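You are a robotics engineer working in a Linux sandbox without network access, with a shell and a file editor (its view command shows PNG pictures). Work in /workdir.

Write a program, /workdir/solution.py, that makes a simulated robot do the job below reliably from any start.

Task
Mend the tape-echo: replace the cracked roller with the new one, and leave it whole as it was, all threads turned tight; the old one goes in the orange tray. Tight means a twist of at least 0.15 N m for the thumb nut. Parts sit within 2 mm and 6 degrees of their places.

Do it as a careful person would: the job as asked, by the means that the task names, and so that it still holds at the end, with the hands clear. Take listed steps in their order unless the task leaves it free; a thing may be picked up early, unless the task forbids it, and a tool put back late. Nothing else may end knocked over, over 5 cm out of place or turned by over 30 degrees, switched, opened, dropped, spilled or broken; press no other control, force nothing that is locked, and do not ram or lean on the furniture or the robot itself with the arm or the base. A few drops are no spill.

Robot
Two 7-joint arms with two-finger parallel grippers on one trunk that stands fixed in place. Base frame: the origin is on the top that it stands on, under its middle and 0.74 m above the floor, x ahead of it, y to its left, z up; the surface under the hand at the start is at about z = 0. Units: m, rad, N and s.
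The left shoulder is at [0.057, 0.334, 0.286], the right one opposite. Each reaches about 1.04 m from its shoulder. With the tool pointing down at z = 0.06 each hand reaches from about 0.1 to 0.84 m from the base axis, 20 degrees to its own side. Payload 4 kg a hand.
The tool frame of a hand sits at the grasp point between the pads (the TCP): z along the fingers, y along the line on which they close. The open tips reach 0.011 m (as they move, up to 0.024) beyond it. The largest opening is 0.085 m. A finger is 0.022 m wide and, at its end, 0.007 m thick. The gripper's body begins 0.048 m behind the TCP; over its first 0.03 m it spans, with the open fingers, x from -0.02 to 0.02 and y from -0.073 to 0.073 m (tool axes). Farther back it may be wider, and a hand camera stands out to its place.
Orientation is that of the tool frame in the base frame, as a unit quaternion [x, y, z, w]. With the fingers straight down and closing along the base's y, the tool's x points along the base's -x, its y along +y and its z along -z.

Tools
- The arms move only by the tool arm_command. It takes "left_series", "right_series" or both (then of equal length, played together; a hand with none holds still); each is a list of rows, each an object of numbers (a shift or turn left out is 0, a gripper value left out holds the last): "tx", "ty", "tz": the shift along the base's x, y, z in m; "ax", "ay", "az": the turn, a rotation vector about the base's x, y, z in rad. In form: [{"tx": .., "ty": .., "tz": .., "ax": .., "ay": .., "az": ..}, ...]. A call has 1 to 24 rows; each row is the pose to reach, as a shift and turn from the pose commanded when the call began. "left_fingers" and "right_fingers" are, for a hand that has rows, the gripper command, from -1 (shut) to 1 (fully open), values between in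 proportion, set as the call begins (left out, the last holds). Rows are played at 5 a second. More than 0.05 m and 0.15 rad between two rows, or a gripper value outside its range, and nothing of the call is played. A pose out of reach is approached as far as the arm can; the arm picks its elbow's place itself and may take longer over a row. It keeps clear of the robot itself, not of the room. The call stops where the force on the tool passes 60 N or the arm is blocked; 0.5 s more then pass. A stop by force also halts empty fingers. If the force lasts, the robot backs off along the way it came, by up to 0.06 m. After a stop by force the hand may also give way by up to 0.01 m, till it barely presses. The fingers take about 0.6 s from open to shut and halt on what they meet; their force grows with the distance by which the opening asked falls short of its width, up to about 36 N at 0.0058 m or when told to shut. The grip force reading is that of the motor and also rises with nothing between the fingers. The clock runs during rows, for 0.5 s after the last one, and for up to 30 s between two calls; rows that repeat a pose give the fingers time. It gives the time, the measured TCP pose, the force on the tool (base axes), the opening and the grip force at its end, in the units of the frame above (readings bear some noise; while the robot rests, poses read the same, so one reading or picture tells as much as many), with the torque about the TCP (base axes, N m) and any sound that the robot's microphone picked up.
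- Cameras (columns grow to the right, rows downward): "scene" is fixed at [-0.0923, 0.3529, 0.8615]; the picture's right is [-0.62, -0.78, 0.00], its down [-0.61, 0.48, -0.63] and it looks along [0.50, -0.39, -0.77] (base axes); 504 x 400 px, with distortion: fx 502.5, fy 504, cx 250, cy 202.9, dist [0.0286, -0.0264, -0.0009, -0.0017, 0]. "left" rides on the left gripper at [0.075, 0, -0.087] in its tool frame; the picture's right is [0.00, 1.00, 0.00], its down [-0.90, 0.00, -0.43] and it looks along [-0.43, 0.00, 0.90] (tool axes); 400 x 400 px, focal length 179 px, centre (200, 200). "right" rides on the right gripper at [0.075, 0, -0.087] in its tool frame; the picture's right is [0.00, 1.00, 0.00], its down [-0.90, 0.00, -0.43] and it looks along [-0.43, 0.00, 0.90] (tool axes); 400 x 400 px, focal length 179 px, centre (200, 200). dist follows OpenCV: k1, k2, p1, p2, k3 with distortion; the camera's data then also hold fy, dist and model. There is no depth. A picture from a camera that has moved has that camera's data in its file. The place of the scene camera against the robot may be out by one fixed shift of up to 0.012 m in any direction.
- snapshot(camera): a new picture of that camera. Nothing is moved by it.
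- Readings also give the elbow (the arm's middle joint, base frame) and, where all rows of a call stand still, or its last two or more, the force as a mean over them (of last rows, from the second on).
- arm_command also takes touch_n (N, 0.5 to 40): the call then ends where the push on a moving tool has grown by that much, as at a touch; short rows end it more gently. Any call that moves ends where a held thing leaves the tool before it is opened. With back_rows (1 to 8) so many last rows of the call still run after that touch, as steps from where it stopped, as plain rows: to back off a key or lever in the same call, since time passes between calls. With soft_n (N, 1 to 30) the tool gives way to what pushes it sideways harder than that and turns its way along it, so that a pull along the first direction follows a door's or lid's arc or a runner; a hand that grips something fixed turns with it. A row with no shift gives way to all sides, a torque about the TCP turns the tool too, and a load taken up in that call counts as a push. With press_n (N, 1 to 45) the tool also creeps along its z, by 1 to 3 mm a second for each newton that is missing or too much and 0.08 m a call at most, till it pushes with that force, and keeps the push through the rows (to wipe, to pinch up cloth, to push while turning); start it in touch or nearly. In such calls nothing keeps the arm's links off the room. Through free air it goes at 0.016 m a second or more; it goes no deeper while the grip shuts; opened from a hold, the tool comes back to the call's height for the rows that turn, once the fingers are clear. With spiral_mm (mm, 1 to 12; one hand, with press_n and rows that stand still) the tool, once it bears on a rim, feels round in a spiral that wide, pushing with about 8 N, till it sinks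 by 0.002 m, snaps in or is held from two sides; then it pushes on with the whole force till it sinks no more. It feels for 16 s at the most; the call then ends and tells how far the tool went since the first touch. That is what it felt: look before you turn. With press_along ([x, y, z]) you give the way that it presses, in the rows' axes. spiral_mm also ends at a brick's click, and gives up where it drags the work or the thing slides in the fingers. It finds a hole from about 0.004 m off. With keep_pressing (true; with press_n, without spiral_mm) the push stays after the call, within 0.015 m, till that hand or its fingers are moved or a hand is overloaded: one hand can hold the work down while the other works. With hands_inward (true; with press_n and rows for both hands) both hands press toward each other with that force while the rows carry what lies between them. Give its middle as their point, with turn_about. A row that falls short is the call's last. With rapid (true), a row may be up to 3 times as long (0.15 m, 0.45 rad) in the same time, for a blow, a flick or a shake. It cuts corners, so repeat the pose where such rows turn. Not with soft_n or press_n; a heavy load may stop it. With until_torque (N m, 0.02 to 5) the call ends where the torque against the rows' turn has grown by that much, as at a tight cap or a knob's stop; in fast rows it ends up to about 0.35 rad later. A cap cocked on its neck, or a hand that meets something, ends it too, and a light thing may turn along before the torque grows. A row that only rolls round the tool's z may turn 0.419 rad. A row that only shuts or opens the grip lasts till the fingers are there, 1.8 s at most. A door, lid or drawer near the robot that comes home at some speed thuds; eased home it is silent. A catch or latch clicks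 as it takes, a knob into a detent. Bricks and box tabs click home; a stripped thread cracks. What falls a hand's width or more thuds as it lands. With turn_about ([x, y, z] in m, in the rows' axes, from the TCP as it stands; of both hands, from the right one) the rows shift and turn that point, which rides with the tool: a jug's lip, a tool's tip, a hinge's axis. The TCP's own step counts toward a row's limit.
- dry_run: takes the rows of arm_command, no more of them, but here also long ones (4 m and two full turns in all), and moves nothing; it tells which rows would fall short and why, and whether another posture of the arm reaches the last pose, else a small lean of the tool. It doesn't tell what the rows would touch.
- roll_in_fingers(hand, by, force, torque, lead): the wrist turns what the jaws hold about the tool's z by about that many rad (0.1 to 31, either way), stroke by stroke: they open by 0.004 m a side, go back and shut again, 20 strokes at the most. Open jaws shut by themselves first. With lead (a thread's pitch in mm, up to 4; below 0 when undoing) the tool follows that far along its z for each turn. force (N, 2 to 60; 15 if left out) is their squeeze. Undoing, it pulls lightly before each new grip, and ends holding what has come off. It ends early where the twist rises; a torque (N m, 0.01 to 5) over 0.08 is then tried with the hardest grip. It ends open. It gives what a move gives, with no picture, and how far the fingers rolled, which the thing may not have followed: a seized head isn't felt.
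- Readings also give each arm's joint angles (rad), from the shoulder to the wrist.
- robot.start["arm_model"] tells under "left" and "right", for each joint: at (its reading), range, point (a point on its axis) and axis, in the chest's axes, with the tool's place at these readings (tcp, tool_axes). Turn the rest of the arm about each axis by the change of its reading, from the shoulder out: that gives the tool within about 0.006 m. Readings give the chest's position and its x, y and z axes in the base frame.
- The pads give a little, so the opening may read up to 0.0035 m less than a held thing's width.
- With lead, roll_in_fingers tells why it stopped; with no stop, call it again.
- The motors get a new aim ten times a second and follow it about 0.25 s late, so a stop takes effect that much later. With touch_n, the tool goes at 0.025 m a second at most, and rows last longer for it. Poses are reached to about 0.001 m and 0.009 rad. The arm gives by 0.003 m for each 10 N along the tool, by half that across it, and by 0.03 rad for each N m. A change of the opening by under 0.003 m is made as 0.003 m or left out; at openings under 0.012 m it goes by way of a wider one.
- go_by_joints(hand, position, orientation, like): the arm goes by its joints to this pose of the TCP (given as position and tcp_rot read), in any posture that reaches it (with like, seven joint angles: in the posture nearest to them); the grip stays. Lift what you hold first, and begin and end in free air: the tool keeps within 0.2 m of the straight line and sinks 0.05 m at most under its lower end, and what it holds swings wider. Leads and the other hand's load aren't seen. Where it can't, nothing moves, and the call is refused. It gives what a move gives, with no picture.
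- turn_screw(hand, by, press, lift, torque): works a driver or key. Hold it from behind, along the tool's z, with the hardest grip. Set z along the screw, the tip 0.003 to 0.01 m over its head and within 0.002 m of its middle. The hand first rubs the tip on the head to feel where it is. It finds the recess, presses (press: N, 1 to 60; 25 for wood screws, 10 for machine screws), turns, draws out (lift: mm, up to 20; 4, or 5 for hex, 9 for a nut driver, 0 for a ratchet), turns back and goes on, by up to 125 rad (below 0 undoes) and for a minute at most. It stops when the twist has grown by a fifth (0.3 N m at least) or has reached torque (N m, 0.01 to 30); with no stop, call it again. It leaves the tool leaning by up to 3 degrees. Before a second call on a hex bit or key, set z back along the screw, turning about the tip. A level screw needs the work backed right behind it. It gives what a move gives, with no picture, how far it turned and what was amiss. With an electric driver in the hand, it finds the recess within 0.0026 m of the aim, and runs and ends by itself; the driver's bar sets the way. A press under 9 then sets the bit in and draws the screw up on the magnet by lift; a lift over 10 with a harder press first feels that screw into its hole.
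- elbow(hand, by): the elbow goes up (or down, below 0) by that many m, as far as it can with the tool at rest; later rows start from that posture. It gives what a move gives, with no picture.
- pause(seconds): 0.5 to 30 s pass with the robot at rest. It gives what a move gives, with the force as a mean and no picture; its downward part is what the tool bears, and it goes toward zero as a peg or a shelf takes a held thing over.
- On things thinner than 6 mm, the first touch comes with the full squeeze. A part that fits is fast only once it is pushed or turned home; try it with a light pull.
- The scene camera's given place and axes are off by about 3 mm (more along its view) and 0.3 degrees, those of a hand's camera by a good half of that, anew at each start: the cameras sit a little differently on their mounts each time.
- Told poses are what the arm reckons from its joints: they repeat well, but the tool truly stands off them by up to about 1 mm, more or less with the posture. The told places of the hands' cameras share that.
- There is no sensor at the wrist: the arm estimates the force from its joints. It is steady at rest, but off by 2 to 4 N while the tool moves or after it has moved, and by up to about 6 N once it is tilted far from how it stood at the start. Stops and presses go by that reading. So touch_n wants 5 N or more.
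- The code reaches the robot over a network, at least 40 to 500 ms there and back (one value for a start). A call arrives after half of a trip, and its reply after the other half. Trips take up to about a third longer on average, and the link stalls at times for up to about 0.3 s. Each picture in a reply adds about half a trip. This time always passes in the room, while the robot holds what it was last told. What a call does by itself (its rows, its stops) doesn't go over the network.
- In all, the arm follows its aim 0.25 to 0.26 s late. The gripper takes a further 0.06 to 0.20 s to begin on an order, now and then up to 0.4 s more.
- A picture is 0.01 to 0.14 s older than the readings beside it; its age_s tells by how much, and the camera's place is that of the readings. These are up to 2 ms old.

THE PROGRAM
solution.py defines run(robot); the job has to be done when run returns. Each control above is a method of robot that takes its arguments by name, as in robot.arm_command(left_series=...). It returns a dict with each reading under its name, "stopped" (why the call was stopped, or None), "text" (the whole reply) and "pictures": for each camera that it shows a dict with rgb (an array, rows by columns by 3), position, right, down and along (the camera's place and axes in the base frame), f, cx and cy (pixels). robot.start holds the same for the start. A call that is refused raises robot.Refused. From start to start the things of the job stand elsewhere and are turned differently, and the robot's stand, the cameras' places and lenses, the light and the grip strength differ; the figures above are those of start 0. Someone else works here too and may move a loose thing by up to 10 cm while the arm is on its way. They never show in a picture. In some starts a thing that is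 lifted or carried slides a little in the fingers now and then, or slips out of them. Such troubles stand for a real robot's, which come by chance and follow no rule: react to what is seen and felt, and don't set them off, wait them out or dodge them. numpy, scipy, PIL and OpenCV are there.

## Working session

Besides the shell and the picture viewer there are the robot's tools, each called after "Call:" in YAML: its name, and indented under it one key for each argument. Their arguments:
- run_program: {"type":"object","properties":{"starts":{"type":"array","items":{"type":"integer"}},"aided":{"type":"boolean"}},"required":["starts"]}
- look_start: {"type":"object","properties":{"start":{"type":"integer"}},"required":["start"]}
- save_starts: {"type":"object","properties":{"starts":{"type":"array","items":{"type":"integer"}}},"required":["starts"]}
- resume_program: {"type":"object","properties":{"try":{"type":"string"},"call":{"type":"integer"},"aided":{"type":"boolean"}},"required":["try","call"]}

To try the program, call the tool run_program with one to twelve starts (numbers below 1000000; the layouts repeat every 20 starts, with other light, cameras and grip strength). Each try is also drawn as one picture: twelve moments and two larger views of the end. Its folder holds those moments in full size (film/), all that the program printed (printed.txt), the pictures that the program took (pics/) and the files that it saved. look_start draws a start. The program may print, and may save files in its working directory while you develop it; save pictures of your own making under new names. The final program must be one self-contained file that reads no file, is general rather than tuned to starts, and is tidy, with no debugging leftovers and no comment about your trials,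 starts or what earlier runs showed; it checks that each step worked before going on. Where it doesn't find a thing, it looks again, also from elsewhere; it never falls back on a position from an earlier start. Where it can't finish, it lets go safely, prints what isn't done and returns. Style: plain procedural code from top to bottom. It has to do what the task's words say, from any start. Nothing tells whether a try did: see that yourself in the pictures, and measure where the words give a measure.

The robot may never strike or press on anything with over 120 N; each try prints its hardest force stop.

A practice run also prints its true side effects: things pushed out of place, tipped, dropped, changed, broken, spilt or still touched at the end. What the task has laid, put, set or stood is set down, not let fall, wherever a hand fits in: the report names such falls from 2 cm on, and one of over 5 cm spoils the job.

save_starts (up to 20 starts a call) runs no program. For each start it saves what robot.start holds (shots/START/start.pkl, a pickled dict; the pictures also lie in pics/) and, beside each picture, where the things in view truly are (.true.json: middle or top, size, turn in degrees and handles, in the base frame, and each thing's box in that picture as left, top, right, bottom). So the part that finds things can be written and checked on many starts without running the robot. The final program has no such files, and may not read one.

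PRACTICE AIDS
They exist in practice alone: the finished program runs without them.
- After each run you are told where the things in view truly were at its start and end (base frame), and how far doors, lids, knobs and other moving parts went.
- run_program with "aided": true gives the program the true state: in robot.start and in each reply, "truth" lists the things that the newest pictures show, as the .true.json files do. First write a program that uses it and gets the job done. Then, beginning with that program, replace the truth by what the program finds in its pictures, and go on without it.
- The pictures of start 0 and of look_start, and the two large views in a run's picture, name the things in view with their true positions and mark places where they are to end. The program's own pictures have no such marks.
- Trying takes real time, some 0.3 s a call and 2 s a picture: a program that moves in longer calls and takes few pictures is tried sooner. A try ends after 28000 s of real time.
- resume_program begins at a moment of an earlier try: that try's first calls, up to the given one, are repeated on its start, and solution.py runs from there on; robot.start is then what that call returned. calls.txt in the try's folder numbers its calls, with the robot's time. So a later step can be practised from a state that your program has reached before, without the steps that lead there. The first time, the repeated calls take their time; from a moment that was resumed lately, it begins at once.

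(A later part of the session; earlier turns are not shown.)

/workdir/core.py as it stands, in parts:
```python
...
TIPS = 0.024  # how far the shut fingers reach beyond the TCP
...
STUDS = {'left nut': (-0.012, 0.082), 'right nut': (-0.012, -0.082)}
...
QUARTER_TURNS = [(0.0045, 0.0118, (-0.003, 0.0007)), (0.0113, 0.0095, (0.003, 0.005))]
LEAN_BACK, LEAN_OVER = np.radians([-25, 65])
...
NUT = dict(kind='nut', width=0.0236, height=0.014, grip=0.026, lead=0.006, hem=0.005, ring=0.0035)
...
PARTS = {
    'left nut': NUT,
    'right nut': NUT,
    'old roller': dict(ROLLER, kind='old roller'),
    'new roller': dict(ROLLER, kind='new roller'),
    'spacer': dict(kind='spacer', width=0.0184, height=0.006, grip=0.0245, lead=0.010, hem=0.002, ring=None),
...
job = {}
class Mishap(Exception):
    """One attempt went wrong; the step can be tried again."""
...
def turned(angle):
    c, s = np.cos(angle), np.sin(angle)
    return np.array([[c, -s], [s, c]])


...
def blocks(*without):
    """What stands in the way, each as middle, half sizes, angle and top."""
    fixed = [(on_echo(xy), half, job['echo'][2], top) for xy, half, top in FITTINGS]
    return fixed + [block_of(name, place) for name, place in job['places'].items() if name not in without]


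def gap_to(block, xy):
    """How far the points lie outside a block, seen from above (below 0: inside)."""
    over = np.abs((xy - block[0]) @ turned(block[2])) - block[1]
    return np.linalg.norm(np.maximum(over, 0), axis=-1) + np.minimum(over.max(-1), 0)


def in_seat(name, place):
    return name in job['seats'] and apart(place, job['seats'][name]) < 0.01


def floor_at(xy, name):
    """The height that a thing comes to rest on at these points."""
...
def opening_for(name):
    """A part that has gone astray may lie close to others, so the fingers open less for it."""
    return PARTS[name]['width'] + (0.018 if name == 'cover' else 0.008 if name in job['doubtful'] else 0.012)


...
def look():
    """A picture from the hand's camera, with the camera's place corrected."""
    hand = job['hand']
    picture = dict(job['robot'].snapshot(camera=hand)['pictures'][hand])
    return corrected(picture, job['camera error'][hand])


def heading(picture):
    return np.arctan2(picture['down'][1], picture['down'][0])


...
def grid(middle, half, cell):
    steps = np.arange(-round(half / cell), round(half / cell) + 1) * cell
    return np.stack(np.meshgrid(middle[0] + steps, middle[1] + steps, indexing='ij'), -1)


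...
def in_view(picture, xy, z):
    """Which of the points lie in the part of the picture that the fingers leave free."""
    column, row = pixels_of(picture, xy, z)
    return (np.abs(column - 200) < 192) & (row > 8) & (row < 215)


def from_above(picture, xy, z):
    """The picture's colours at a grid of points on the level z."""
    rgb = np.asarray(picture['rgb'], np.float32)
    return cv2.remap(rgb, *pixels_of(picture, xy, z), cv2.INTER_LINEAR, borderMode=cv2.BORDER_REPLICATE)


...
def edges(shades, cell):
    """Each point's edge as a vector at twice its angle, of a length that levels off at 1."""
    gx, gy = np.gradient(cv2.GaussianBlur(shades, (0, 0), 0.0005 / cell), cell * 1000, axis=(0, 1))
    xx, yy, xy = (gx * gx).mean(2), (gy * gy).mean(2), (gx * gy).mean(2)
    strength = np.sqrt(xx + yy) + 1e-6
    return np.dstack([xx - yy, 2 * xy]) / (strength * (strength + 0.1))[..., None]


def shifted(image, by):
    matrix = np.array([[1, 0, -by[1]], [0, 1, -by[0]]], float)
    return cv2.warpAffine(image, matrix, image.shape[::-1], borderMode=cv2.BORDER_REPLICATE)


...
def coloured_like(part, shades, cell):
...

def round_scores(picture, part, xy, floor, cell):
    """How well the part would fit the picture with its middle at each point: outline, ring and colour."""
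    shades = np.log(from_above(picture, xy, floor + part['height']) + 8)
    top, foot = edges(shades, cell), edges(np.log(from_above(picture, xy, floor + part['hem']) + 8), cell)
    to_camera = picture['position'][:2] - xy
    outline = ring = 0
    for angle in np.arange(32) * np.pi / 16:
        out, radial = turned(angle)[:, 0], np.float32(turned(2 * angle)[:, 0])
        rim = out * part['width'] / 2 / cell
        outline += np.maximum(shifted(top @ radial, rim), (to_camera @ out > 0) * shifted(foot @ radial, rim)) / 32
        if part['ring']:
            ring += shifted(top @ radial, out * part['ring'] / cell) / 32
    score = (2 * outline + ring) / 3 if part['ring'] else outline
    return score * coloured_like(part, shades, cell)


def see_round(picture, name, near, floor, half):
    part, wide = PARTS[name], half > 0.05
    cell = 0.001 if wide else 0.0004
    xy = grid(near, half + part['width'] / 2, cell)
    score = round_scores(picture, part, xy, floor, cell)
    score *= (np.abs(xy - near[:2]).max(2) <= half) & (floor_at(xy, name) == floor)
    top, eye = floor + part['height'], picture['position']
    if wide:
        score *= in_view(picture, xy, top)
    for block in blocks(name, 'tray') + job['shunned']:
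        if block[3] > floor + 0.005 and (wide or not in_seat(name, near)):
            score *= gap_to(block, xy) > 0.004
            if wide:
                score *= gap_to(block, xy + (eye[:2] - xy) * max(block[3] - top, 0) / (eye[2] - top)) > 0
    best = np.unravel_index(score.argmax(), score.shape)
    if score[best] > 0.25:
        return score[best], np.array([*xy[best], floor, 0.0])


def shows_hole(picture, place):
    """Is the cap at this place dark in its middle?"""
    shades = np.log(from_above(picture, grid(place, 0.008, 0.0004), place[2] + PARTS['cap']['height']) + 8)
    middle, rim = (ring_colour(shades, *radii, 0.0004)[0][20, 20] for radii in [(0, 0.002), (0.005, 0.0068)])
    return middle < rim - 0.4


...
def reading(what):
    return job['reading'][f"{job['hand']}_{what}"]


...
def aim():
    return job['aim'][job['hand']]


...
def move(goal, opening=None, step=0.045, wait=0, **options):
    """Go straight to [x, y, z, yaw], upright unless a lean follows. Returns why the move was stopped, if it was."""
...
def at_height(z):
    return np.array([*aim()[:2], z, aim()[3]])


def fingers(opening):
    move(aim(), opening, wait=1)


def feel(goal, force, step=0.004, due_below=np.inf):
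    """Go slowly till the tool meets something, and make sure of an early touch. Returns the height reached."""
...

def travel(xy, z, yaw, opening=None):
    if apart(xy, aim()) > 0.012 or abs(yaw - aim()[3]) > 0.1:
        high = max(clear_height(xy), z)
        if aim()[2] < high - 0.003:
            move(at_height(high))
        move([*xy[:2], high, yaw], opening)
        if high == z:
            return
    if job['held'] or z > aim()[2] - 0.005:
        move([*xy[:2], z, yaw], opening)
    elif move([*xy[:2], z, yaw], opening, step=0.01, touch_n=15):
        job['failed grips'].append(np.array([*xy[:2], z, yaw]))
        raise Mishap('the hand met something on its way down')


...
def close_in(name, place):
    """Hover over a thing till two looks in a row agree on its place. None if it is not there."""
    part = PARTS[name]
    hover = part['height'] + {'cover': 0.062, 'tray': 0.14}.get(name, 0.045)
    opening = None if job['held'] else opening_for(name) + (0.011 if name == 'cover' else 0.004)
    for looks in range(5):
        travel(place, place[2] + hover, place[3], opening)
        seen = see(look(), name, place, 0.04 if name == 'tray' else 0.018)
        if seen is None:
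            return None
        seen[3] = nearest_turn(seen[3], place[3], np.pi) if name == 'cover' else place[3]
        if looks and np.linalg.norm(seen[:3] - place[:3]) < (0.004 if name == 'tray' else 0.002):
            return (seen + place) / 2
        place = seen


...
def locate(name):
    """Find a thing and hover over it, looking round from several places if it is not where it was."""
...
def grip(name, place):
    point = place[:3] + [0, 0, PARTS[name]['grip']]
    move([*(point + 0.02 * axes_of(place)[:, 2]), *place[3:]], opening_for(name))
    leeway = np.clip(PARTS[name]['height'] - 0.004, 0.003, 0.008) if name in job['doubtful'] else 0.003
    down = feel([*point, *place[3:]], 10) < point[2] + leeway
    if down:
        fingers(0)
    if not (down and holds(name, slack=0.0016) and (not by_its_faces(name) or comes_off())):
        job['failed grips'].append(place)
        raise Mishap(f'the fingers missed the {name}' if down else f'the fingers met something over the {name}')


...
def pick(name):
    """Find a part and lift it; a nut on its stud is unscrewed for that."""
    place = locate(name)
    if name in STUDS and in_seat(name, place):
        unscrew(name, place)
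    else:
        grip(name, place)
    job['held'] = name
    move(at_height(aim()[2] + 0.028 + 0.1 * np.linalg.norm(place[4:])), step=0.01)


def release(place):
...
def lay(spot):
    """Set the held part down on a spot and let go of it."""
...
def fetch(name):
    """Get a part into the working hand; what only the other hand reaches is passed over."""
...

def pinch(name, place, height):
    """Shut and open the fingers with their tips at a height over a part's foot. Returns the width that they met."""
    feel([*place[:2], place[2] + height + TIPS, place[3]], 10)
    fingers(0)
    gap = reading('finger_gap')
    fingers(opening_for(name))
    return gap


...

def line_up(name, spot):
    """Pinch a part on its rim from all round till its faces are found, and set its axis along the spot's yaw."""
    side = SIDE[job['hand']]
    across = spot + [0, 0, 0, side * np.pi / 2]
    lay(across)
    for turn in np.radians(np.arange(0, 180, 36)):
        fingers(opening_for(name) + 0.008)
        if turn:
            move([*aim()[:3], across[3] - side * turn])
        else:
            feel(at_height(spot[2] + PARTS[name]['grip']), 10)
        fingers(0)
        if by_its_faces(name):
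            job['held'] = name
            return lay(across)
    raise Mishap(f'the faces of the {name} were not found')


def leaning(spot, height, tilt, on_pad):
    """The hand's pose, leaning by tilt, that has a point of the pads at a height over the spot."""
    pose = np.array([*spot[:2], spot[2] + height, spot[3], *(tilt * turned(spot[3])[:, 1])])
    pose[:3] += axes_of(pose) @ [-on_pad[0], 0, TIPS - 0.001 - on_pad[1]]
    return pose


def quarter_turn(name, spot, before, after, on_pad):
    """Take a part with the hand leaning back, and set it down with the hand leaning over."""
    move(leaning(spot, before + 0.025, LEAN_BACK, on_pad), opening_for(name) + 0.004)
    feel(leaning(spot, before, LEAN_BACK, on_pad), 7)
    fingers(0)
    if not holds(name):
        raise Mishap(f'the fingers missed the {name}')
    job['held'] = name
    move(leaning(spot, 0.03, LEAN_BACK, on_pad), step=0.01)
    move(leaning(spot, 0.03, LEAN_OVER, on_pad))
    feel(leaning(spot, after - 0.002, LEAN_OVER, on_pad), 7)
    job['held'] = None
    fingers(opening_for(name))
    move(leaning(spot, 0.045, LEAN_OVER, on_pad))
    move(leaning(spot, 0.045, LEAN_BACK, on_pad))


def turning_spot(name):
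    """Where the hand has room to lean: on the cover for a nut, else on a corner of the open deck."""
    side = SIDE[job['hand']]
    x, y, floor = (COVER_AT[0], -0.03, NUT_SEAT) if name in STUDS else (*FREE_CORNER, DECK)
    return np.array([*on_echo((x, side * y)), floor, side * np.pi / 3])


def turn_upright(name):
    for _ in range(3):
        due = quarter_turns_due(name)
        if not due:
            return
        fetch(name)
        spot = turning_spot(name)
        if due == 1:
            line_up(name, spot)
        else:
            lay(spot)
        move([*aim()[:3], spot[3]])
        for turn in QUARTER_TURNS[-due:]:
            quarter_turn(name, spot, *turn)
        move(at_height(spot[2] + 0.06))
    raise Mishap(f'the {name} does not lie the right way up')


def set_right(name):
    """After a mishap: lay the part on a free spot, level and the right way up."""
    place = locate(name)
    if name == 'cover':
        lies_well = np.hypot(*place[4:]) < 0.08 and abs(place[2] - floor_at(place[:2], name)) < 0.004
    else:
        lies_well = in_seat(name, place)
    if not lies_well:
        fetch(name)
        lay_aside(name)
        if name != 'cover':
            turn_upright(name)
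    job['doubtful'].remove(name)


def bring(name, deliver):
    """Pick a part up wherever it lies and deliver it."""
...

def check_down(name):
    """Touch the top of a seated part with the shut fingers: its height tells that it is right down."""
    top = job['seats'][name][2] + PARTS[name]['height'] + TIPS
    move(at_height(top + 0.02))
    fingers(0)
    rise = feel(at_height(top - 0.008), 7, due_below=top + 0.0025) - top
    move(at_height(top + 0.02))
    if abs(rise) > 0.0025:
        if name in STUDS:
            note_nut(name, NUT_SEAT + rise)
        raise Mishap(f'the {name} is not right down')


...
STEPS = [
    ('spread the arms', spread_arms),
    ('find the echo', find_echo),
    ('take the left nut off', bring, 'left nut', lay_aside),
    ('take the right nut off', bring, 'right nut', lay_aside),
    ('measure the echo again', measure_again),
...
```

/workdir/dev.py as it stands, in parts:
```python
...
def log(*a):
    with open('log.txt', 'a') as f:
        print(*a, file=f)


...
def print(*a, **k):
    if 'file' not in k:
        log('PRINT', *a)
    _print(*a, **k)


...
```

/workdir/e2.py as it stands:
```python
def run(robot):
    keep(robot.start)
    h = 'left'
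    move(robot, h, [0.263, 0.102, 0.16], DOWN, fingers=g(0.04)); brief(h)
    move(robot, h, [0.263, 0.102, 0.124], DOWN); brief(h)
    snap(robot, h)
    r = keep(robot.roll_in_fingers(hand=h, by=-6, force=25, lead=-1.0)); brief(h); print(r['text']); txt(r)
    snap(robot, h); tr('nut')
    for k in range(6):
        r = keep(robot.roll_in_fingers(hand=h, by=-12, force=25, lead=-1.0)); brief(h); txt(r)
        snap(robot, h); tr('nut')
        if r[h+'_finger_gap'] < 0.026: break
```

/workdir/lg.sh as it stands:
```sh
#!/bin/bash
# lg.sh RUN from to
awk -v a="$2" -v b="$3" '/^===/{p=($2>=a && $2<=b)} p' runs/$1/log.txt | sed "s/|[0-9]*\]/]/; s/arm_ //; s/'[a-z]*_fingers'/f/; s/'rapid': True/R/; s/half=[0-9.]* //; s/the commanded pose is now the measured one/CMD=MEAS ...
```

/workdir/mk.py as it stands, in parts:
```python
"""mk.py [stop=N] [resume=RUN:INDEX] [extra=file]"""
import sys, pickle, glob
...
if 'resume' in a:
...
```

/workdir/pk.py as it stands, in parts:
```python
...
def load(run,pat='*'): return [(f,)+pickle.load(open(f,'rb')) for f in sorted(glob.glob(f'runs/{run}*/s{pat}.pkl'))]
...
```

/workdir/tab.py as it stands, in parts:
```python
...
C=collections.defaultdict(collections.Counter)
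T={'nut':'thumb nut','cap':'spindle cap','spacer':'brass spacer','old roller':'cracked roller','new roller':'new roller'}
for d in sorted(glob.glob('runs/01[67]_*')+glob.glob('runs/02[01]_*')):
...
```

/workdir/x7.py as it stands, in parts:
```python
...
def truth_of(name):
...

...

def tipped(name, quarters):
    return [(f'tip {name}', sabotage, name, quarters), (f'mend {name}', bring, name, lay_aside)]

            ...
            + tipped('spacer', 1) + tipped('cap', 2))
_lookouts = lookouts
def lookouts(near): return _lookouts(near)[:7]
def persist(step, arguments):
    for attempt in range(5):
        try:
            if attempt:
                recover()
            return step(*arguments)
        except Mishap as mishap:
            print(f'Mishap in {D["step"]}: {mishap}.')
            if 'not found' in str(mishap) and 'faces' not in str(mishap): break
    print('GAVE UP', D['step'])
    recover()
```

```bash
cd /workdir; cat side0.py; cat side1.py; for r in 016 017 019 020 021 026; do grep -h "SEE.*nut" runs/${r}_*/log.txt | grep -o "true=(\[[^]]*\], [0-9]*)" | awk -F', ' '{t=$4+0; c[(t<20)?"flat":(t>160)?"up":(t>70&&t<110)?"rim":"other"]++} END{for(k in c) printf "%s=%d ",k,c[k]; print ""}'; done
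```

```text
import glob,re,pickle,numpy as np,pk,json
out=[]
for d in sorted(glob.glob('runs/01[67]_*')+glob.glob('runs/02[01]_*')):
    for l in open(d+'/log.txt'):
        k=re.search(r'SEE s(\d+) (.+?) half=([\d.]+) -> (None|\[.*?\]) (\[.*?\]) .*true=\((\[.*?\]), (\d+)\)',l)
        if k and k[2] not in('cover','tray'):
            out.append((d,k[1],k[2],float(k[3]),eval(k[4]),eval(k[5]),eval(k[6]),int(k[7])))
pickle.dump(out,open('v/sees.pk','wb'))
def crop(o):
    p=pickle.load(open(f'{o[0]}/s{o[1]}.pkl','rb'))[0]
    u,v=pk.proj(p,o[6]).round().astype(int)
    im=np.pad(np.asarray(p['rgb']),((30,30),(30,30),(0,0)))[v:v+60,u:u+60] if 0<u<400 and 0<v<400 else np.zeros((60,60,3),np.uint8)
    return (f"{o[0][5:8]}_{o[0][-2:]} {o[1]} {o[7]} {'W' if o[3]>.05 else ''}{'-' if o[4] is None else '+'}",im)
if __name__=='__main__':
    side=[o for o in out if 75<o[7]<105]; print(len(side))
    up=[o for o in out if o[2]=='cap' and o[7]>165]; print(len(up))
    pk.mont([crop(o) for o in side[::max(1,len(side)//60)][:60]+up[::max(1,len(up)//20)][:20]],'v/a.png',sc=2.4,cols=10)
import pickle,numpy as np,cv2,pk,time,sys
import core
from core import *

def project(picture, points):
    ray = points - picture['position']
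    depth = np.maximum(ray @ picture['along'], 1e-3)
    return np.float32(picture['cx'] - 0.5 + picture['f'] * (ray @ picture['right']) / depth), np.float32(picture['cy'] - 0.5 + picture['f'] * (ray @ picture['down']) / depth)

def barrel_scores(picture, part, xy, floor, yaw, cell, knurl=0.0):
    """rectified version: xy grid; constant parallax at the grid's middle"""
    r, h = part['width'] / 2, (part['height'] - part['hem']) / 2
    field = edges(np.log(from_above(picture, xy, floor + r) + 8), cell)
    mid = xy[len(xy)//2, len(xy)//2]
    view = picture['position'] - np.append(mid, floor + r)
    slant = view[:2] / view[2]
    u, a = turned(yaw).T
    up = -slant   # where a unit of height shows on the level
    items = []
    for t in np.arange(16) * np.pi / 8:
        out, tangent = np.cos(t) * u + np.sin(t) * up, -np.sin(t) * u + np.cos(t) * up
        facing = np.cos(t) * (u @ slant) + np.sin(t) > 0
        for end in (-1, 1):
            if facing or end * (a @ slant) > 0:
                items.append((r * out + end * h * a, tangent, np.linalg.norm(tangent) * r * np.pi / 8))
    t0 = np.arctan2(-(u @ slant), 1)
    for t in (t0, t0 + np.pi):
        for s in (-0.67, 0, 0.67):
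            items.append((r * (np.cos(t) * u + np.sin(t) * up) + s * h * a, a, 2 * h / 3))
    if knurl:
        for t in t0 + np.pi * np.array([0.3, 0.4, 0.5, 0.6, 0.7]):
            for s in (-0.5, 0.5):
                items.append((r * (np.cos(t) * u + np.sin(t) * up) + s * h * a, a, knurl * h))
    score = 0
    for at, tangent, weight in items:
        ang = np.arctan2(tangent[1], tangent[0])
        score = score - weight * shifted(field @ np.float32(turned(2 * ang)[:, 0]), at / cell)
    return score / sum(i[2] for i in items)

if __name__=='__main__':
    out=pickle.load(open('v/sees.pk','rb'))
    rng=np.random.default_rng(0)
    res=[]
    for o in out:
        if o[3]>0.05 or o[4] is None: continue
        if np.hypot(o[4][0]-o[6][0],o[4][1]-o[6][1])>0.012: continue
        side=75<o[7]<105
        if not side and (rng.random()>0.12 and o[7]<10): continue
        p=pickle.load(open(f'{o[0]}/s{o[1]}.pkl','rb'))[0]
        part=PARTS[o[2]]; cell=0.0005
        xy=grid(o[4],0.008+part['width']/2+0.005,cell)
        m=np.abs(xy-o[4][:2]).max(2)<=0.008
        best=(-1,)
        for yaw in np.arange(12)*np.pi/12:
            s=barrel_scores(p,part,xy,o[4][2],yaw,cell,knurl=1.0*(part['kind']=='nut'))*m
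            i=np.unravel_index(s.argmax(),s.shape)
            best=max(best,(float(s[i]),*xy[i],yaw))
        up=max(x for x in o[5] if x)
        res.append((o,best,up))
    pickle.dump(res,open('v/res.pk','wb'))
    import collections
    G=collections.defaultdict(list)
    for o,b,up in res:
        c='flat' if o[7]<15 else 'upt' if o[7]>165 else 'side' if 75<o[7]<105 else 'tilt'
        G[PARTS[o[2]]['kind'],c].append((b[0],up,b[0]-up,1000*np.hypot(b[1]-o[6][0],b[2]-o[6][1])))
    np.set_printoptions(precision=2,suppress=True)
    for k in sorted(G):
        A=np.array(G[k]); print(k,len(A),*[np.percentile(A[:,i],[0,10,50,90,100]) for i in range(4)])
other=14 flat=110 rim=6 up=64 
other=32 flat=228 rim=55 up=38 
flat=40 
flat=40 
other=4 flat=151 rim=51 up=8 
flat=16 rim=114 
```

```bash
cd /workdir; cat > rim1.py <<'E'
import glob,re,pickle,numpy as np,sys,core
from core import *
from side1 import barrel_scores
from multiprocessing import Pool
cv2.setNumThreads(1)
def parts_scores(picture, part, xy, floor, cell):
    shades = np.log(from_above(picture, xy, floor + part['height']) + 8)
    top, foot = edges(shades, cell), edges(np.log(from_above(picture, xy, floor + part['hem']) + 8), cell)
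    to_camera = picture['position'][:2] - xy
    outline = ring = 0
    for angle in np.arange(32) * np.pi / 16:
        out, radial = turned(angle)[:, 0], np.float32(turned(2 * angle)[:, 0])
        rim = out * part['width'] / 2 / cell
        outline += np.maximum(shifted(top @ radial, rim), (to_camera @ out > 0) * shifted(foot @ radial, rim)) / 32
        ring += shifted(top @ radial, out * part['ring'] / cell) / 32
    return outline, ring, coloured_like(part, shades, cell)
def one(o):
    d,k,name,half=o
    p,T,s=pickle.load(open(f'{d}/s{k}.pkl','rb'))
    job.clear(); job.update(s['job']); job.setdefault('shunned',[]); job.setdefault('doubtful',set())
    nuts=[t for t in T or [] if t['name']=='thumb nut']
    wide=half>0.05
    if wide:
        h=p['position'][2]; near=p['position'][:2]+0.2*h*turned(heading(p))[:,0]; half=0.65*h
    else:
        near=job['aim'][job['hand']][:2]
    part=NUT; cell=0.001 if wide else 0.0004
    res=[]
    for floor in np.unique(floor_at(grid(near, half, 0.005), name)):
        xy = grid(near, half + part['width'] / 2, cell)
        ol,rg,col=parts_scores(p,part,xy,floor,cell)
        m=(np.abs(xy - near[:2]).max(2) <= half) & (floor_at(xy, name) == floor)
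        top, eye = floor + part['height'], p['position']
        if wide: m&=in_view(p,xy,top)
        for block in blocks(name, 'tray'):
            if block[3] > floor + 0.005 and (wide or not in_seat(name, near)):
                m &= gap_to(block, xy) > 0.004
                if wide: m &= gap_to(block, xy + (eye[:2] - xy) * max(block[3] - top, 0) / (eye[2] - top)) > 0
        dist=np.full(m.shape,9.0); tilt=np.full(m.shape,-1)
        dall=np.full(m.shape,9.0)
        for t in nuts:
            c=np.array(t['centre']); dd=np.linalg.norm(xy-c[:2],axis=2)
            seen=eye[:2]+(c[:2]-eye[:2])*(eye[2]-top)/(eye[2]-c[2]-0.005)
            dall=np.minimum(dall,np.linalg.norm(xy-seen,axis=2))
            if 0<c[2]-floor<0.016:
                tilt=np.where(dd<dist,t['tilt'],tilt); dist=np.minimum(dist,dd)
        # local maxima of a few mixes
        for mix in (ol,(2*ol+rg)/3):
            sc=np.float32(mix*m*col); mx=(cv2.dilate(sc,np.ones((7,7)))==sc)&(sc>0.15)
            for i,j in zip(*np.nonzero(mx)):
                res.append((float(ol[i,j]),float(rg[i,j]),float(dist[i,j]),float(dall[i,j]),int(tilt[i,j]),float(floor),*xy[i,j]))
        vis=(m&(dist<0.002))
        if vis.any(): res.append((0,0,0,0,int(tilt[vis][0]),float(floor),0,0))
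    return o,wide,res
if __name__=='__main__':
    out=[]
    for d in sorted(glob.glob('runs/01[67]_*')+glob.glob('runs/02[16]_*')):
        for l in open(d+'/log.txt'):
            k=re.search(r'SEE s(\d+) (.+?) half=([\d.]+) ->',l)
            if k and 'nut' in k[2]: out.append((d,k[1],k[2],float(k[3])))
    print(len(out), sum(o[3]>.05 for o in out))
    with Pool(2) as P: R=P.map(one,out,8)
    pickle.dump(R,open('v/rim1.pk','wb'))
E
time python3 rim1.py; cat > rim2.py <<'E'
import pickle,numpy as np,collections
np.set_printoptions(precision=2,suppress=True,linewidth=200)
R=pickle.load(open('v/rim1.pk','rb'))
V={'cur':lambda o,r:(2*o+r)/3,'outline':lambda o,r:o,'min':lambda o,r:min(o*1.15,(2*o+r)/3),'max':lambda o,r:max(o*0.85,min(o*1.15,(2*o+r)/3))}
for vn,f in V.items():
    G=collections.defaultdict(list)
    for o,wide,res in R:
        tl=[r for r in res if r[0]==0 and r[2]==0]
        fp=max([f(r[0],r[1]) for r in res if r[3]>0.025 and r[0]],default=0)
        G[wide,'false'].append(fp)
        for t in tl[:1]:
            c='flat' if t[4]<15 else 'upt' if t[4]>165 else 'rim' if 70<t[4]<110 else 'tilt'
            G[wide,c].append(max([f(r[0],r[1]) for r in res if r[2]<0.011 and r[5]==t[5]],default=0))
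    print(vn)
    for k in sorted(G): print('  ',k,len(G[k]),np.percentile(G[k],[0,5,10,25,50,75,90,95,100]))
E
python3 rim2.py
```

```text
891 107
cur
   (False, 'false') 784 [0.   0.   0.   0.   0.08 0.17 0.25 0.32 0.43]
   (False, 'flat') 440 [0.13 0.42 0.48 0.55 0.62 0.66 0.7  0.72 0.79]
   (False, 'rim') 129 [0.23 0.24 0.25 0.27 0.3  0.32 0.35 0.36 0.39]
   (False, 'tilt') 27 [0.25 0.27 0.28 0.4  0.46 0.58 0.63 0.64 0.71]
   (False, 'upt') 90 [0.32 0.36 0.37 0.41 0.44 0.49 0.53 0.64 0.74]
   (True, 'false') 107 [0.1  0.14 0.18 0.2  0.21 0.22 0.25 0.26 0.3 ]
   (True, 'flat') 6 [0.44 0.44 0.45 0.46 0.51 0.6  0.65 0.66 0.67]
   (True, 'rim') 42 [0.18 0.19 0.19 0.21 0.24 0.25 0.26 0.26 0.33]
   (True, 'tilt') 3 [0.32 0.32 0.32 0.33 0.34 0.42 0.47 0.49 0.51]
   (True, 'upt') 6 [0.48 0.48 0.49 0.51 0.53 0.61 0.67 0.69 0.71]
outline
   (False, 'false') 784 [0.   0.   0.   0.   0.16 0.24 0.3  0.35 0.43]
   (False, 'flat') 440 [0.15 0.33 0.4  0.49 0.6  0.68 0.71 0.72 0.78]
   (False, 'rim') 129 [0.27 0.3  0.31 0.35 0.39 0.43 0.46 0.47 0.53]
   (False, 'tilt') 27 [0.35 0.37 0.38 0.45 0.51 0.72 0.75 0.78 0.79]
   (False, 'upt') 90 [0.3  0.35 0.37 0.4  0.45 0.51 0.63 0.69 0.77]
   (True, 'false') 107 [0.16 0.19 0.22 0.24 0.26 0.28 0.3  0.31 0.43]
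   (True, 'flat') 6 [0.29 0.3  0.31 0.35 0.41 0.53 0.6  0.61 0.63]
   (True, 'rim') 42 [0.2  0.24 0.25 0.27 0.29 0.31 0.37 0.37 0.4 ]
   (True, 'tilt') 3 [0.39 0.39 0.39 0.39 0.4  0.51 0.59 0.61 0.63]
   (True, 'upt') 6 [0.37 0.39 0.4  0.44 0.52 0.58 0.65 0.68 0.71]
min
   (False, 'false') 784 [0.   0.   0.   0.   0.08 0.17 0.23 0.28 0.36]
   (False, 'flat') 440 [0.13 0.38 0.46 0.53 0.61 0.66 0.7  0.72 0.79]
   (False, 'rim') 129 [0.23 0.24 0.25 0.27 0.29 0.32 0.35 0.36 0.39]
   (False, 'tilt') 27 [0.25 0.26 0.27 0.39 0.44 0.58 0.63 0.64 0.71]
   (False, 'upt') 90 [0.27 0.31 0.32 0.36 0.41 0.47 0.53 0.64 0.74]
   (True, 'false') 107 [0.1  0.14 0.16 0.18 0.19 0.21 0.22 0.24 0.27]
   (True, 'flat') 6 [0.34 0.35 0.36 0.4  0.47 0.59 0.65 0.66 0.67]
   (True, 'rim') 42 [0.18 0.19 0.19 0.21 0.24 0.25 0.26 0.26 0.33]
   (True, 'tilt') 3 [0.32 0.32 0.32 0.33 0.34 0.42 0.47 0.49 0.51]
   (True, 'upt') 6 [0.43 0.44 0.45 0.48 0.51 0.61 0.67 0.69 0.71]
max
   (False, 'false') 784 [0.   0.   0.   0.   0.14 0.2  0.26 0.3  0.36]
   (False, 'flat') 440 [0.13 0.38 0.46 0.53 0.61 0.66 0.7  0.72 0.79]
   (False, 'rim') 129 [0.23 0.26 0.28 0.3  0.33 0.37 0.39 0.4  0.45]
   (False, 'tilt') 27 [0.3  0.31 0.32 0.4  0.44 0.62 0.64 0.67 0.71]
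   (False, 'upt') 90 [0.29 0.32 0.34 0.37 0.41 0.47 0.54 0.65 0.74]
   (True, 'false') 107 [0.13 0.16 0.18 0.21 0.23 0.24 0.26 0.27 0.37]
   (True, 'flat') 6 [0.34 0.35 0.36 0.4  0.47 0.59 0.65 0.66 0.67]
   (True, 'rim') 42 [0.19 0.21 0.23 0.24 0.25 0.26 0.31 0.32 0.34]
   (True, 'tilt') 3 [0.34 0.34 0.34 0.34 0.34 0.44 0.5  0.52 0.54]
   (True, 'upt') 6 [0.43 0.44 0.45 0.48 0.51 0.61 0.67 0.69 0.71]
real	3m8.020s
user	5m58.968s
sys	0m3.410s
```

```bash
cd /workdir; ./lg.sh 026_start40 17 17 220; python3 - <<'E'
import pickle
n,st=pickle.load(open('/workdir/runs/026_start40/state17.pk','rb'))
print(st['echo'], st['places']['cap'])
import json,glob
f=sorted(glob.glob('/workdir/shots/*/pics/*scene*.true.json'))[0]
print([t['name'] for t in json.load(open(f))] if isinstance(json.load(open(f)),list) else json.load(open(f)).keys())
E
```

```text
=== 17 mend cap (after call 741)
742 [990.6] l n1 [0.2181,-0.0866,0.1504] y=47.9 l=0.4 F=[0.1,-0.2,-2.5] g=0.0275 ff=0.1  
743 [991.6] l n2 [0.185,-0.0825,0.1496] y=14.8 l=0.2 F=[1.9,-0.2,-0.6] g=0.0275 ff=0.0 {R,f: -0.36} 
744 [995.4] l n9 [0.1846,-0.0828,0.0824] y=15.1 l=0.2 F=[-0.3,0.7,0.6] g=0.0272 ff=0.1 {'touch_n': 15,f: -0.36} ["stopped in row 9 (left hand): the force on the tool changed by as much as was asked; the commanded pose no
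PRINT Mishap in mend cap: the hand met something on its way down.
745 [996.9] l n4 [0.1848,-0.0821,0.1503] y=15.2 l=0.2 F=[0.3,0.6,-2.8] g=0.0275 ff=0.1  
=== 17 mend cap (after call 745)
746 [1000.7] l n9 [0.1849,-0.082,0.0826] y=15.1 l=0.2 F=[1.1,0.0,1.7] g=0.0275 ff=0.2 {'touch_n': 15,f: -0.36} ["stopped in row 9 (left hand): the force on the tool changed by as much as was asked; the commanded pose now
PRINT Mishap in mend cap: the hand met something on its way down.
747 [1002.2] l n4 [0.1854,-0.0815,0.1499] y=14.6 l=0.4 F=[-0.4,1.8,-2.5] g=0.0275 ff=0.0  
=== 17 mend cap (after call 747)
748 [1006.0] l n9 [0.1854,-0.0819,0.0826] y=14.6 l=0.3 F=[0.3,2.6,0.3] g=0.0272 ff=0.1 {'touch_n': 15,f: -0.36} ["stopped in row 9 (left hand): the force on the tool changed by as much as was asked; the commanded pose no
PRINT Mishap in mend cap: the hand met something on its way down.
749 [1008.1] l n4 [0.1841,-0.0816,0.1486] y=14.5 l=0.4 F=[-1.4,0.6,-2.0] g=0.0275 ff=0.2  
=== 17 mend cap (after call 749)
750 [1011.9] l n9 [0.1841,-0.0822,0.0827] y=14.8 l=0.5 F=[-0.6,0.7,-0.5] g=0.0275 ff=0.1 {'touch_n': 15,f: -0.36} ["stopped in row 9 (left hand): the force on the tool changed by as much as was asked; the commanded pose 
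PRINT Mishap in mend cap: the hand met something on its way down.
751 [1013.2] l n4 [0.1845,-0.0812,0.1496] y=14.8 l=0.1 F=[0.9,0.7,-1.8] g=0.0275 ff=0.0  
=== 17 mend cap (after call 751)
752 [1017.0] l n9 [0.1849,-0.0813,0.0825] y=14.7 l=0.0 F=[-0.7,0.4,0.7] g=0.0272 ff=0.0 {'touch_n': 15,f: -0.36} ["stopped in row 9 (left hand): the force on the tool changed by as much as was asked; the commanded pose n
PRINT Mishap in mend cap: the hand met something on its way down.
PRINT GAVE UP mend cap
753 [1018.4] l n4 [0.1849,-0.0815,0.1501] y=14.7 l=0.2 F=[-1.6,0.7,-0.2] g=0.0275 ff=0.1  
PRINT The echo is mended.
754 [1020.5] l n2 [0.1849,-0.0816,0.1499] y=14.7 l=0.1 F=[-1.7,0.7,0.0] g=0.0394 ff=0.0 {f: -0.07} 
755 [1021.6] l n3 [0.1852,-0.0814,0.2511] y=14.7 l=0.3 F=[0.7,0.2,-0.7] g=0.0394 ff=0.1  
756 [1024.0] l n9 [0.36,0.2506,0.3402] y=0.3 l=0.4 F=[-1.5,-0.2,-2.6] g=0.0394 ff=0.2  
757 [1026.7] l n7 [0.3807,0.5184,0.3606] y=63.2 l=0.3 F=[-1.1,0.4,-0.8] g=0.0394 ff=0.0 {R} 
PRINT calls 757 clock 1026.7
[ 0.27436724  0.01903001 -0.00317063] [ 0.18504109 -0.08198739  0.009       0.        ]
dict_keys(['time_s', 'things'])
```

```bash
cd /workdir; cp core.py core_wip1.py; cat > ed6.py <<'E'
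s=open('core.py').read()
def rep(a,b):
    global s
    assert s.count(a)==1,(s.count(a),a)
    s=s.replace(a,b)

rep('''def round_scores(picture, part, xy, floor, cell):
    """How well the part would fit the picture with its middle at each point: outline, ring and colour."""
''','''def round_scores(picture, name, xy, floor, cell):
    """How well the part would fit the picture with its middle at each point: outline, ring and colour."""
    part = PARTS[name]
''')
rep('''if part['ring'] else outline
    return score''','''if part['ring'] else outline
    if name in job['doubtful']:
        score = np.maximum(score, 0.85 * outline)  # it may stand on its rim and show no ring
    return score''')
rep("round_scores(picture, part, xy, floor, cell)\n    score *=","round_scores(picture, name, xy, floor, cell)\n    score *=")
rep("    if score[best] > 0.25:","    if score[best] > (0.22 if wide and name in job['doubtful'] else 0.25):")

rep('''def travel(xy, z, yaw, opening=None):
''','''def travel(xy, z, yaw, opening=None):
    """Go over everything to a point. Returns whether the hand came down there without meeting anything."""
''')
rep('''        if high == z:
            return
    if job['held'] or z > aim()[2] - 0.005:
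        move([*xy[:2], z, yaw], opening)
    elif move([*xy[:2], z, yaw], opening, step=0.01, touch_n=15):
        job['failed grips'].append(np.array([*xy[:2], z, yaw]))
        raise Mishap('the hand met something on its way down')
''','''        if high == z:
            return True
    care = {} if job['held'] or z > aim()[2] - 0.005 else dict(step=0.01, touch_n=15)
    return not move([*xy[:2], z, yaw], opening, **care)
''')
rep('''        travel(place, place[2] + hover, place[3], opening)
''','''        if not travel(place, place[2] + hover, place[3], opening):
            job['failed grips'].append(place)
            return None
''')
rep("if looks and np.linalg.norm(seen[:3] - place[:3]) < (0.004 if name == 'tray' else 0.002):","if np.linalg.norm(seen[:3] - place[:3]) < looks * (0.004 if name == 'tray' else 0.002):")

rep('''        fingers(0)
    if not (down and holds''','''        fingers(0)
        if reading('finger_gap') < 0.002:  # what was seen there is no thing
            job['shunned'].append((place[:2], (0.005, 0.005), 0, place[2] + PARTS[name]['height']))
    if not (down and holds''')

a=s.index('def pinch(name'); b=s.index('def line_up(')
s=s[:a]+'''def rise_of(name, floor):
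    """Touch a part's top with the shut fingers: how much higher is it than if the part lay flat on this floor?"""
    top = floor + PARTS[name]['height'] + TIPS
    move(at_height(top + 0.02))
    fingers(0)
    rise = feel(at_height(top - 0.008), 7, due_below=top + 0.0025) - top
    move(at_height(top + 0.02))
    return rise


def upturned(name):
    """A cap then shows its hole; a nut has its narrow hub on top, which a pinch tells."""
    place = locate(name)
    if name == 'cap':
        return shows_hole(look(), place)
    feel([*place[:2], place[2] + NUT['grip'] + 0.008, place[3]], 10)
    fingers(0)
    gap = reading('finger_gap')
    fingers(opening_for(name))
    return 0.008 < gap < 0.018


'''+s[b:]
rep('''    """Pinch a part on its rim from all round till its faces are found, and set its axis along the spot's yaw."""''',
    '''    """Stand the held part on the spot, pinch it from all round till its faces are found, and set its axis straight."""''')
rep('''            job['held'] = name
            return lay(across)
''','''            job['held'] = name
            lay(across)
            return move([*aim()[:3], spot[3]])
''')
rep("LEAN_BACK, on_pad), opening_for(name) + 0.004)","LEAN_BACK, on_pad), opening_for(name) + 0.012)")
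rep('''    move(leaning(spot, 0.045, LEAN_BACK, on_pad))
''','''    move(leaning(spot, 0.045, LEAN_BACK, on_pad))
    move([*spot[:2], spot[2] + 0.06, spot[3]])
''')
a=s.index('def turn_upright('); b=s.index('def set_right(')
s=s[:a]+'''def turn_upright(name):
    """Turn a part that was just laid down, should it stand on its rim or lie upturned."""
    place, spot = job['places'][name], turning_spot(name)
    if rise_of(name, place[2]) > 0.003:
        grip(name, place)
        job['held'] = name
        line_up(name, spot)
        quarter_turn(name, spot, *QUARTER_TURNS[1])
    if name in ('cap', *STUDS) and upturned(name):
        fetch(name)
        lay(spot)
        for turn in QUARTER_TURNS:
            quarter_turn(name, spot, *turn)


'''+s[b:]
a=s.index('def check_down('); b=s.index("    if abs(rise) > 0.0025:")
s=s[:a]+'''def check_down(name):
    rise = rise_of(name, job['seats'][name][2])
'''+s[b:]
open('core.py','w').write(s)
E
python3 ed6.py; sed -n '/^def rise_of/,/^def bring/p' core.py; cat mock2.py | head -70
```

```text
def rise_of(name, floor):
    """Touch a part's top with the shut fingers: how much higher is it than if the part lay flat on this floor?"""
    top = floor + PARTS[name]['height'] + TIPS
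    move(at_height(top + 0.02))
    fingers(0)
    rise = feel(at_height(top - 0.008), 7, due_below=top + 0.0025) - top
    move(at_height(top + 0.02))
    return rise


def upturned(name):
    """A cap then shows its hole; a nut has its narrow hub on top, which a pinch tells."""
    place = locate(name)
    if name == 'cap':
        return shows_hole(look(), place)
    feel([*place[:2], place[2] + NUT['grip'] + 0.008, place[3]], 10)
    fingers(0)
    gap = reading('finger_gap')
    fingers(opening_for(name))
    return 0.008 < gap < 0.018


def line_up(name, spot):
    """Stand the held part on the spot, pinch it from all round till its faces are found, and set its axis straight."""
    side = SIDE[job['hand']]
    across = spot + [0, 0, 0, side * np.pi / 2]
    lay(across)
    for turn in np.radians(np.arange(0, 180, 36)):
        fingers(opening_for(name) + 0.008)
        if turn:
            move([*aim()[:3], across[3] - side * turn])
        else:
            feel(at_height(spot[2] + PARTS[name]['grip']), 10)
        fingers(0)
        if by_its_faces(name):
            job['held'] = name
            lay(across)
            return move([*aim()[:3], spot[3]])
    raise Mishap(f'the faces of the {name} were not found')


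def leaning(spot, height, tilt, on_pad):
    """The hand's pose, leaning by tilt, that has a point of the pads at a height over the spot."""
    pose = np.array([*spot[:2], spot[2] + height, spot[3], *(tilt * turned(spot[3])[:, 1])])
    pose[:3] += axes_of(pose) @ [-on_pad[0], 0, TIPS - 0.001 - on_pad[1]]
    return pose


def quarter_turn(name, spot, before, after, on_pad):
    """Take a part with the hand leaning back, and set it down with the hand leaning over."""
    move(leaning(spot, before + 0.025, LEAN_BACK, on_pad), opening_for(name) + 0.012)
    feel(leaning(spot, before, LEAN_BACK, on_pad), 7)
    fingers(0)
    if not holds(name):
        raise Mishap(f'the fingers missed the {name}')
    job['held'] = name
    move(leaning(spot, 0.03, LEAN_BACK, on_pad), step=0.01)
    move(leaning(spot, 0.03, LEAN_OVER, on_pad))
    feel(leaning(spot, after - 0.002, LEAN_OVER, on_pad), 7)
    job['held'] = None
    fingers(opening_for(name))
    move(leaning(spot, 0.045, LEAN_OVER, on_pad))
    move(leaning(spot, 0.045, LEAN_BACK, on_pad))
    move([*spot[:2], spot[2] + 0.06, spot[3]])


def turning_spot(name):
    """Where the hand has room to lean: on the cover for a nut, else on a corner of the open deck."""
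    side = SIDE[job['hand']]
    x, y, floor = (COVER_AT[0], -0.03, NUT_SEAT) if name in STUDS else (*FREE_CORNER, DECK)
    return np.array([*on_echo((x, side * y)), floor, side * np.pi / 3])


def turn_upright(name):
    """Turn a part that was just laid down, should it stand on its rim or lie upturned."""
    place, spot = job['places'][name], turning_spot(name)
    if rise_of(name, place[2]) > 0.003:
        grip(name, place)
        job['held'] = name
        line_up(name, spot)
        quarter_turn(name, spot, *QUARTER_TURNS[1])
    if name in ('cap', *STUDS) and upturned(name):
        fetch(name)
        lay(spot)
        for turn in QUARTER_TURNS:
            quarter_turn(name, spot, *turn)


def set_right(name):
    """After a mishap: lay the part on a free spot, level and the right way up."""
    place = locate(name)
    if name == 'cover':
        lies_well = np.hypot(*place[4:]) < 0.08 and abs(place[2] - floor_at(place[:2], name)) < 0.004
    else:
        lies_well = in_seat(name, place)
    if not lies_well:
        fetch(name)
        lay_aside(name)
        if name != 'cover':
            turn_upright(name)
    job['doubtful'].remove(name)


def bring(name, deliver):
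"""Kinematic fake with true places instead of vision: checks control flow, reach and row limits."""
import sys, pickle, json, os, numpy as np, importlib.util, tempfile
from scipy.spatial.transform import Rotation as Rot
class Refused(Exception): pass
W = {'thumb nut': .024, 'new roller': .028, 'cracked roller': .028, 'brass spacer': .018, 'spindle cap': .0155, 'head cover': .056}
class Mock:
    Refused = Refused
    def __init__(s, k):
        s.start = pickle.load(open(f'/workdir/shots/{k}/start.pkl', 'rb'))
        s.T = json.load(open(f'/workdir/shots/{k}/pics/000_scene.true.json'))['things']
        s.st = dict(s.start); s.st['text'] = ''; s.st['stopped'] = None; s.n = 0
        s.st['left_joint angles'] = list(s.st['left_joint angles']); s.st['right_joint angles'] = list(s.st['right_joint angles'])
        e = [t for t in s.T if t['name'] == 'tape echo'][0]['centre']; s.e = np.array(e[:2]).round(3)
        g = lambda n: np.array([t for t in s.T if t['name'] == n][0]['centre'][:2])
        try: nr = g('new roller')
        except IndexError: nr = s.e + [0.1, 0.18]
        sp = s.e + [-.0185, -.045]
        s.P = {'cover': [*(s.e + [-.012, 0]), .06, np.pi / 2], 'left nut': [*(s.e + [-.012, .082]), .098, 0], 'right nut': [*(s.e + [-.012, -.082]), .098, 0],
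               'tray': [*(s.e + [.095, -.225]), .009, 0], 'new roller': [*nr, .009, 0], 'old roller': [*sp, .064, 0], 'spacer': [*sp, .076, 0], 'cap': [*sp, .082, 0]}
        s.P = {k: np.array(v, float) for k, v in s.P.items()}; s.held = None; s.thread = {'left nut': 38.2, 'right nut': 38.2}
    def arm_command(s, **kw):
        s.n += 1; s.st = dict(s.st); n = 0; s.st['stopped'] = None; s.st['text'] = ''
        for h, sg in (('left', 1), ('right', -1)):
            rows = kw.get(h + '_series')
            if not rows: continue
            n = len(rows); assert 1 <= n <= 24
            A = np.array([[0] * 6] + [[r.get(k, 0) for k in ('tx', 'ty', 'tz', 'ax', 'ay', 'az')] for r in rows]); D = np.diff(A, axis=0)
            mm = 3 if kw.get('rapid') else 1
            for d in D:
                assert np.linalg.norm(d[:3]) <= 0.05 * mm, d
                assert np.linalg.norm(d[3:]) <= 0.15 * mm or (np.linalg.norm(d[:5]) < 0.001 and abs(d[5]) <= 0.419), d
            p0 = np.array(s.st[h + '_position']); p = p0 + A[-1, :3]
            if h + '_fingers' in kw:
                f = kw[h + '_fingers']; assert -1 <= f <= 1
                gap = (f + 1) / 2 * 0.085
                if gap > 0:
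                    if s.held: s.P[s.held][2] = p0[2] - m.PARTS[s.held]['grip']
                    s.held = None
                else:
                    c = [k for k in s.P if k != 'tray' and np.hypot(*(s.P[k][:2] - p0[:2])) < 0.005 and abs(s.P[k][2] + m.PARTS[k]['grip'] - p0[2]) < 0.0035]
                    s.held = c[0] if c else None
                    if s.held: gap = m.PARTS[s.held]['width'] - 0.0004
                s.st[h + '_finger_gap'] = gap
            if s.held in s.thread and s.P[s.held][2] < 0.1045 and s.P[s.held][2] > 0.09 and abs(s.P[s.held][0] - s.e[0] + .012) < 0.002 and np.hypot(*A[-1, :2]) < 0.002:
                s.thread[s.held] = max(0, s.thread[s.held] - A[-1, 5])
                if s.thread[s.held] > 0: p[2] = 0.104 - s.thread[s.held] / 6283 + 0.026; s.st['stopped'] = 'touch' if 'touch_n' in kw else None
            if 'touch_n' in kw and s.held:
                fl = float(m.floor_at(p[:2], s.held))
                for k, v in m.job['seats'].items():
                    if k == s.held and np.hypot(*(v[:2] - p[:2])) < 0.003: fl = 0.104 if 'nut' in k else v[2]
                if p[2] < fl + m.PARTS[s.held]['grip'] and A[-1, 2] < 0: p[2] = fl + m.PARTS[s.held]['grip']; s.st['stopped'] = 'touch'; s.st['text'] = 'snap'
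            if 'touch_n' in kw and not s.held and s.st[h + '_finger_gap'] == 0 and p[2] < 0.136: p[2] = 0.136 if abs(p[1] - s.e[1]) > 0.05 else 0.122; s.st['stopped'] = 'touch'
            s.st[h + '_position'] = list(p)
            if s.held: s.P[s.held] = np.array([p[0], p[1], p[2] - m.PARTS[s.held]['grip'], s.P[s.held][3] + A[-1, 5]])
            for u in np.linspace(0.1, 1, 10):
                d = np.linalg.norm(p0 + u * (p - p0) + [0, 0, 0.31] - np.array([0.057, 0.334 * sg, 0.286]))
                if not 0.265 < d < 0.71: print('!!!! REACH', s.n, h, p.round(3), round(d, 3), u); break
            s.st[h + '_tcp_rot'] = list((Rot.from_rotvec(A[-1, 3:]) * Rot.from_quat(s.st[h + '_tcp_rot'])).as_quat())
            q = list(s.st[h + '_joint angles']); q[6] = round(q[6] - sg * A[-1, 5], 3); s.st[h + '_joint angles'] = q
        s.st['clock'] += 0.7 + 0.2 * n
        return s.st
    def go_by_joints(s, hand, position, orientation, like):
        s.st = dict(s.st); s.st[hand + '_position'] = position; s.st[hand + '_tcp_rot'] = orientation; s.st[hand + '_joint angles'] = like; return s.st
    def roll_in_fingers(s, hand, **k):
        s.st = dict(s.st); s.st['stopped'] = 'the twist at the wrist rose to the torque asked for'; s.st['clock'] += 11; s.st[hand + '_finger_gap'] = 0.032
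        p = s.st[hand + '_position']; s.st[hand + '_position'] = [p[0], p[1], 0.124]; s.held = None
        for k in s.thread:
            if np.hypot(*(s.P[k][:2] - p[:2])) < 0.003: s.P[k][2] = 0.098
        return s.st
    def snapshot(s, camera):
```

```bash
cd /workdir; python3 - <<'E'
s=open('x7.py').read()
a=s.index("def tipped("); b=s.index("_lookouts = lookouts")
s=s[:a]+'''def mend(name):
    bring(name, lay_aside)
    log('MENDED', name, truth_of(name))

def tipped(name, quarters):
    return [(f'tip {name}', sabotage, name, quarters), (f'mend {name}', mend, name)]

_run7 = run
def run(robot):
    if int(np.asarray(robot.start['pictures']['scene']['rgb']).sum()) % 5 < 3:
        STEPS[:] = STEPS[:3] + tipped('left nut', 1) + tipped('left nut', 1) + tipped('left nut', 1)
    else:
        STEPS[:] = (STEPS[:7] + tipped('cap', 1) + tipped('cap', 2) + STEPS[7:8]
                    + [('old', bring, 'old roller', lay_aside)] + tipped('old roller', 1))
    _run7(robot)
'''+s[b:].replace("[:7]","[:8]").replace("range(5)","range(6)")
open('x7.py','w').write(s)
E
python3 mk.py; python3 mock2.py 0 | tail -3; python3 mk.py extra=x7.py
```

```text
The echo is mended.
calls 311 clock 499.5999999999991
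```

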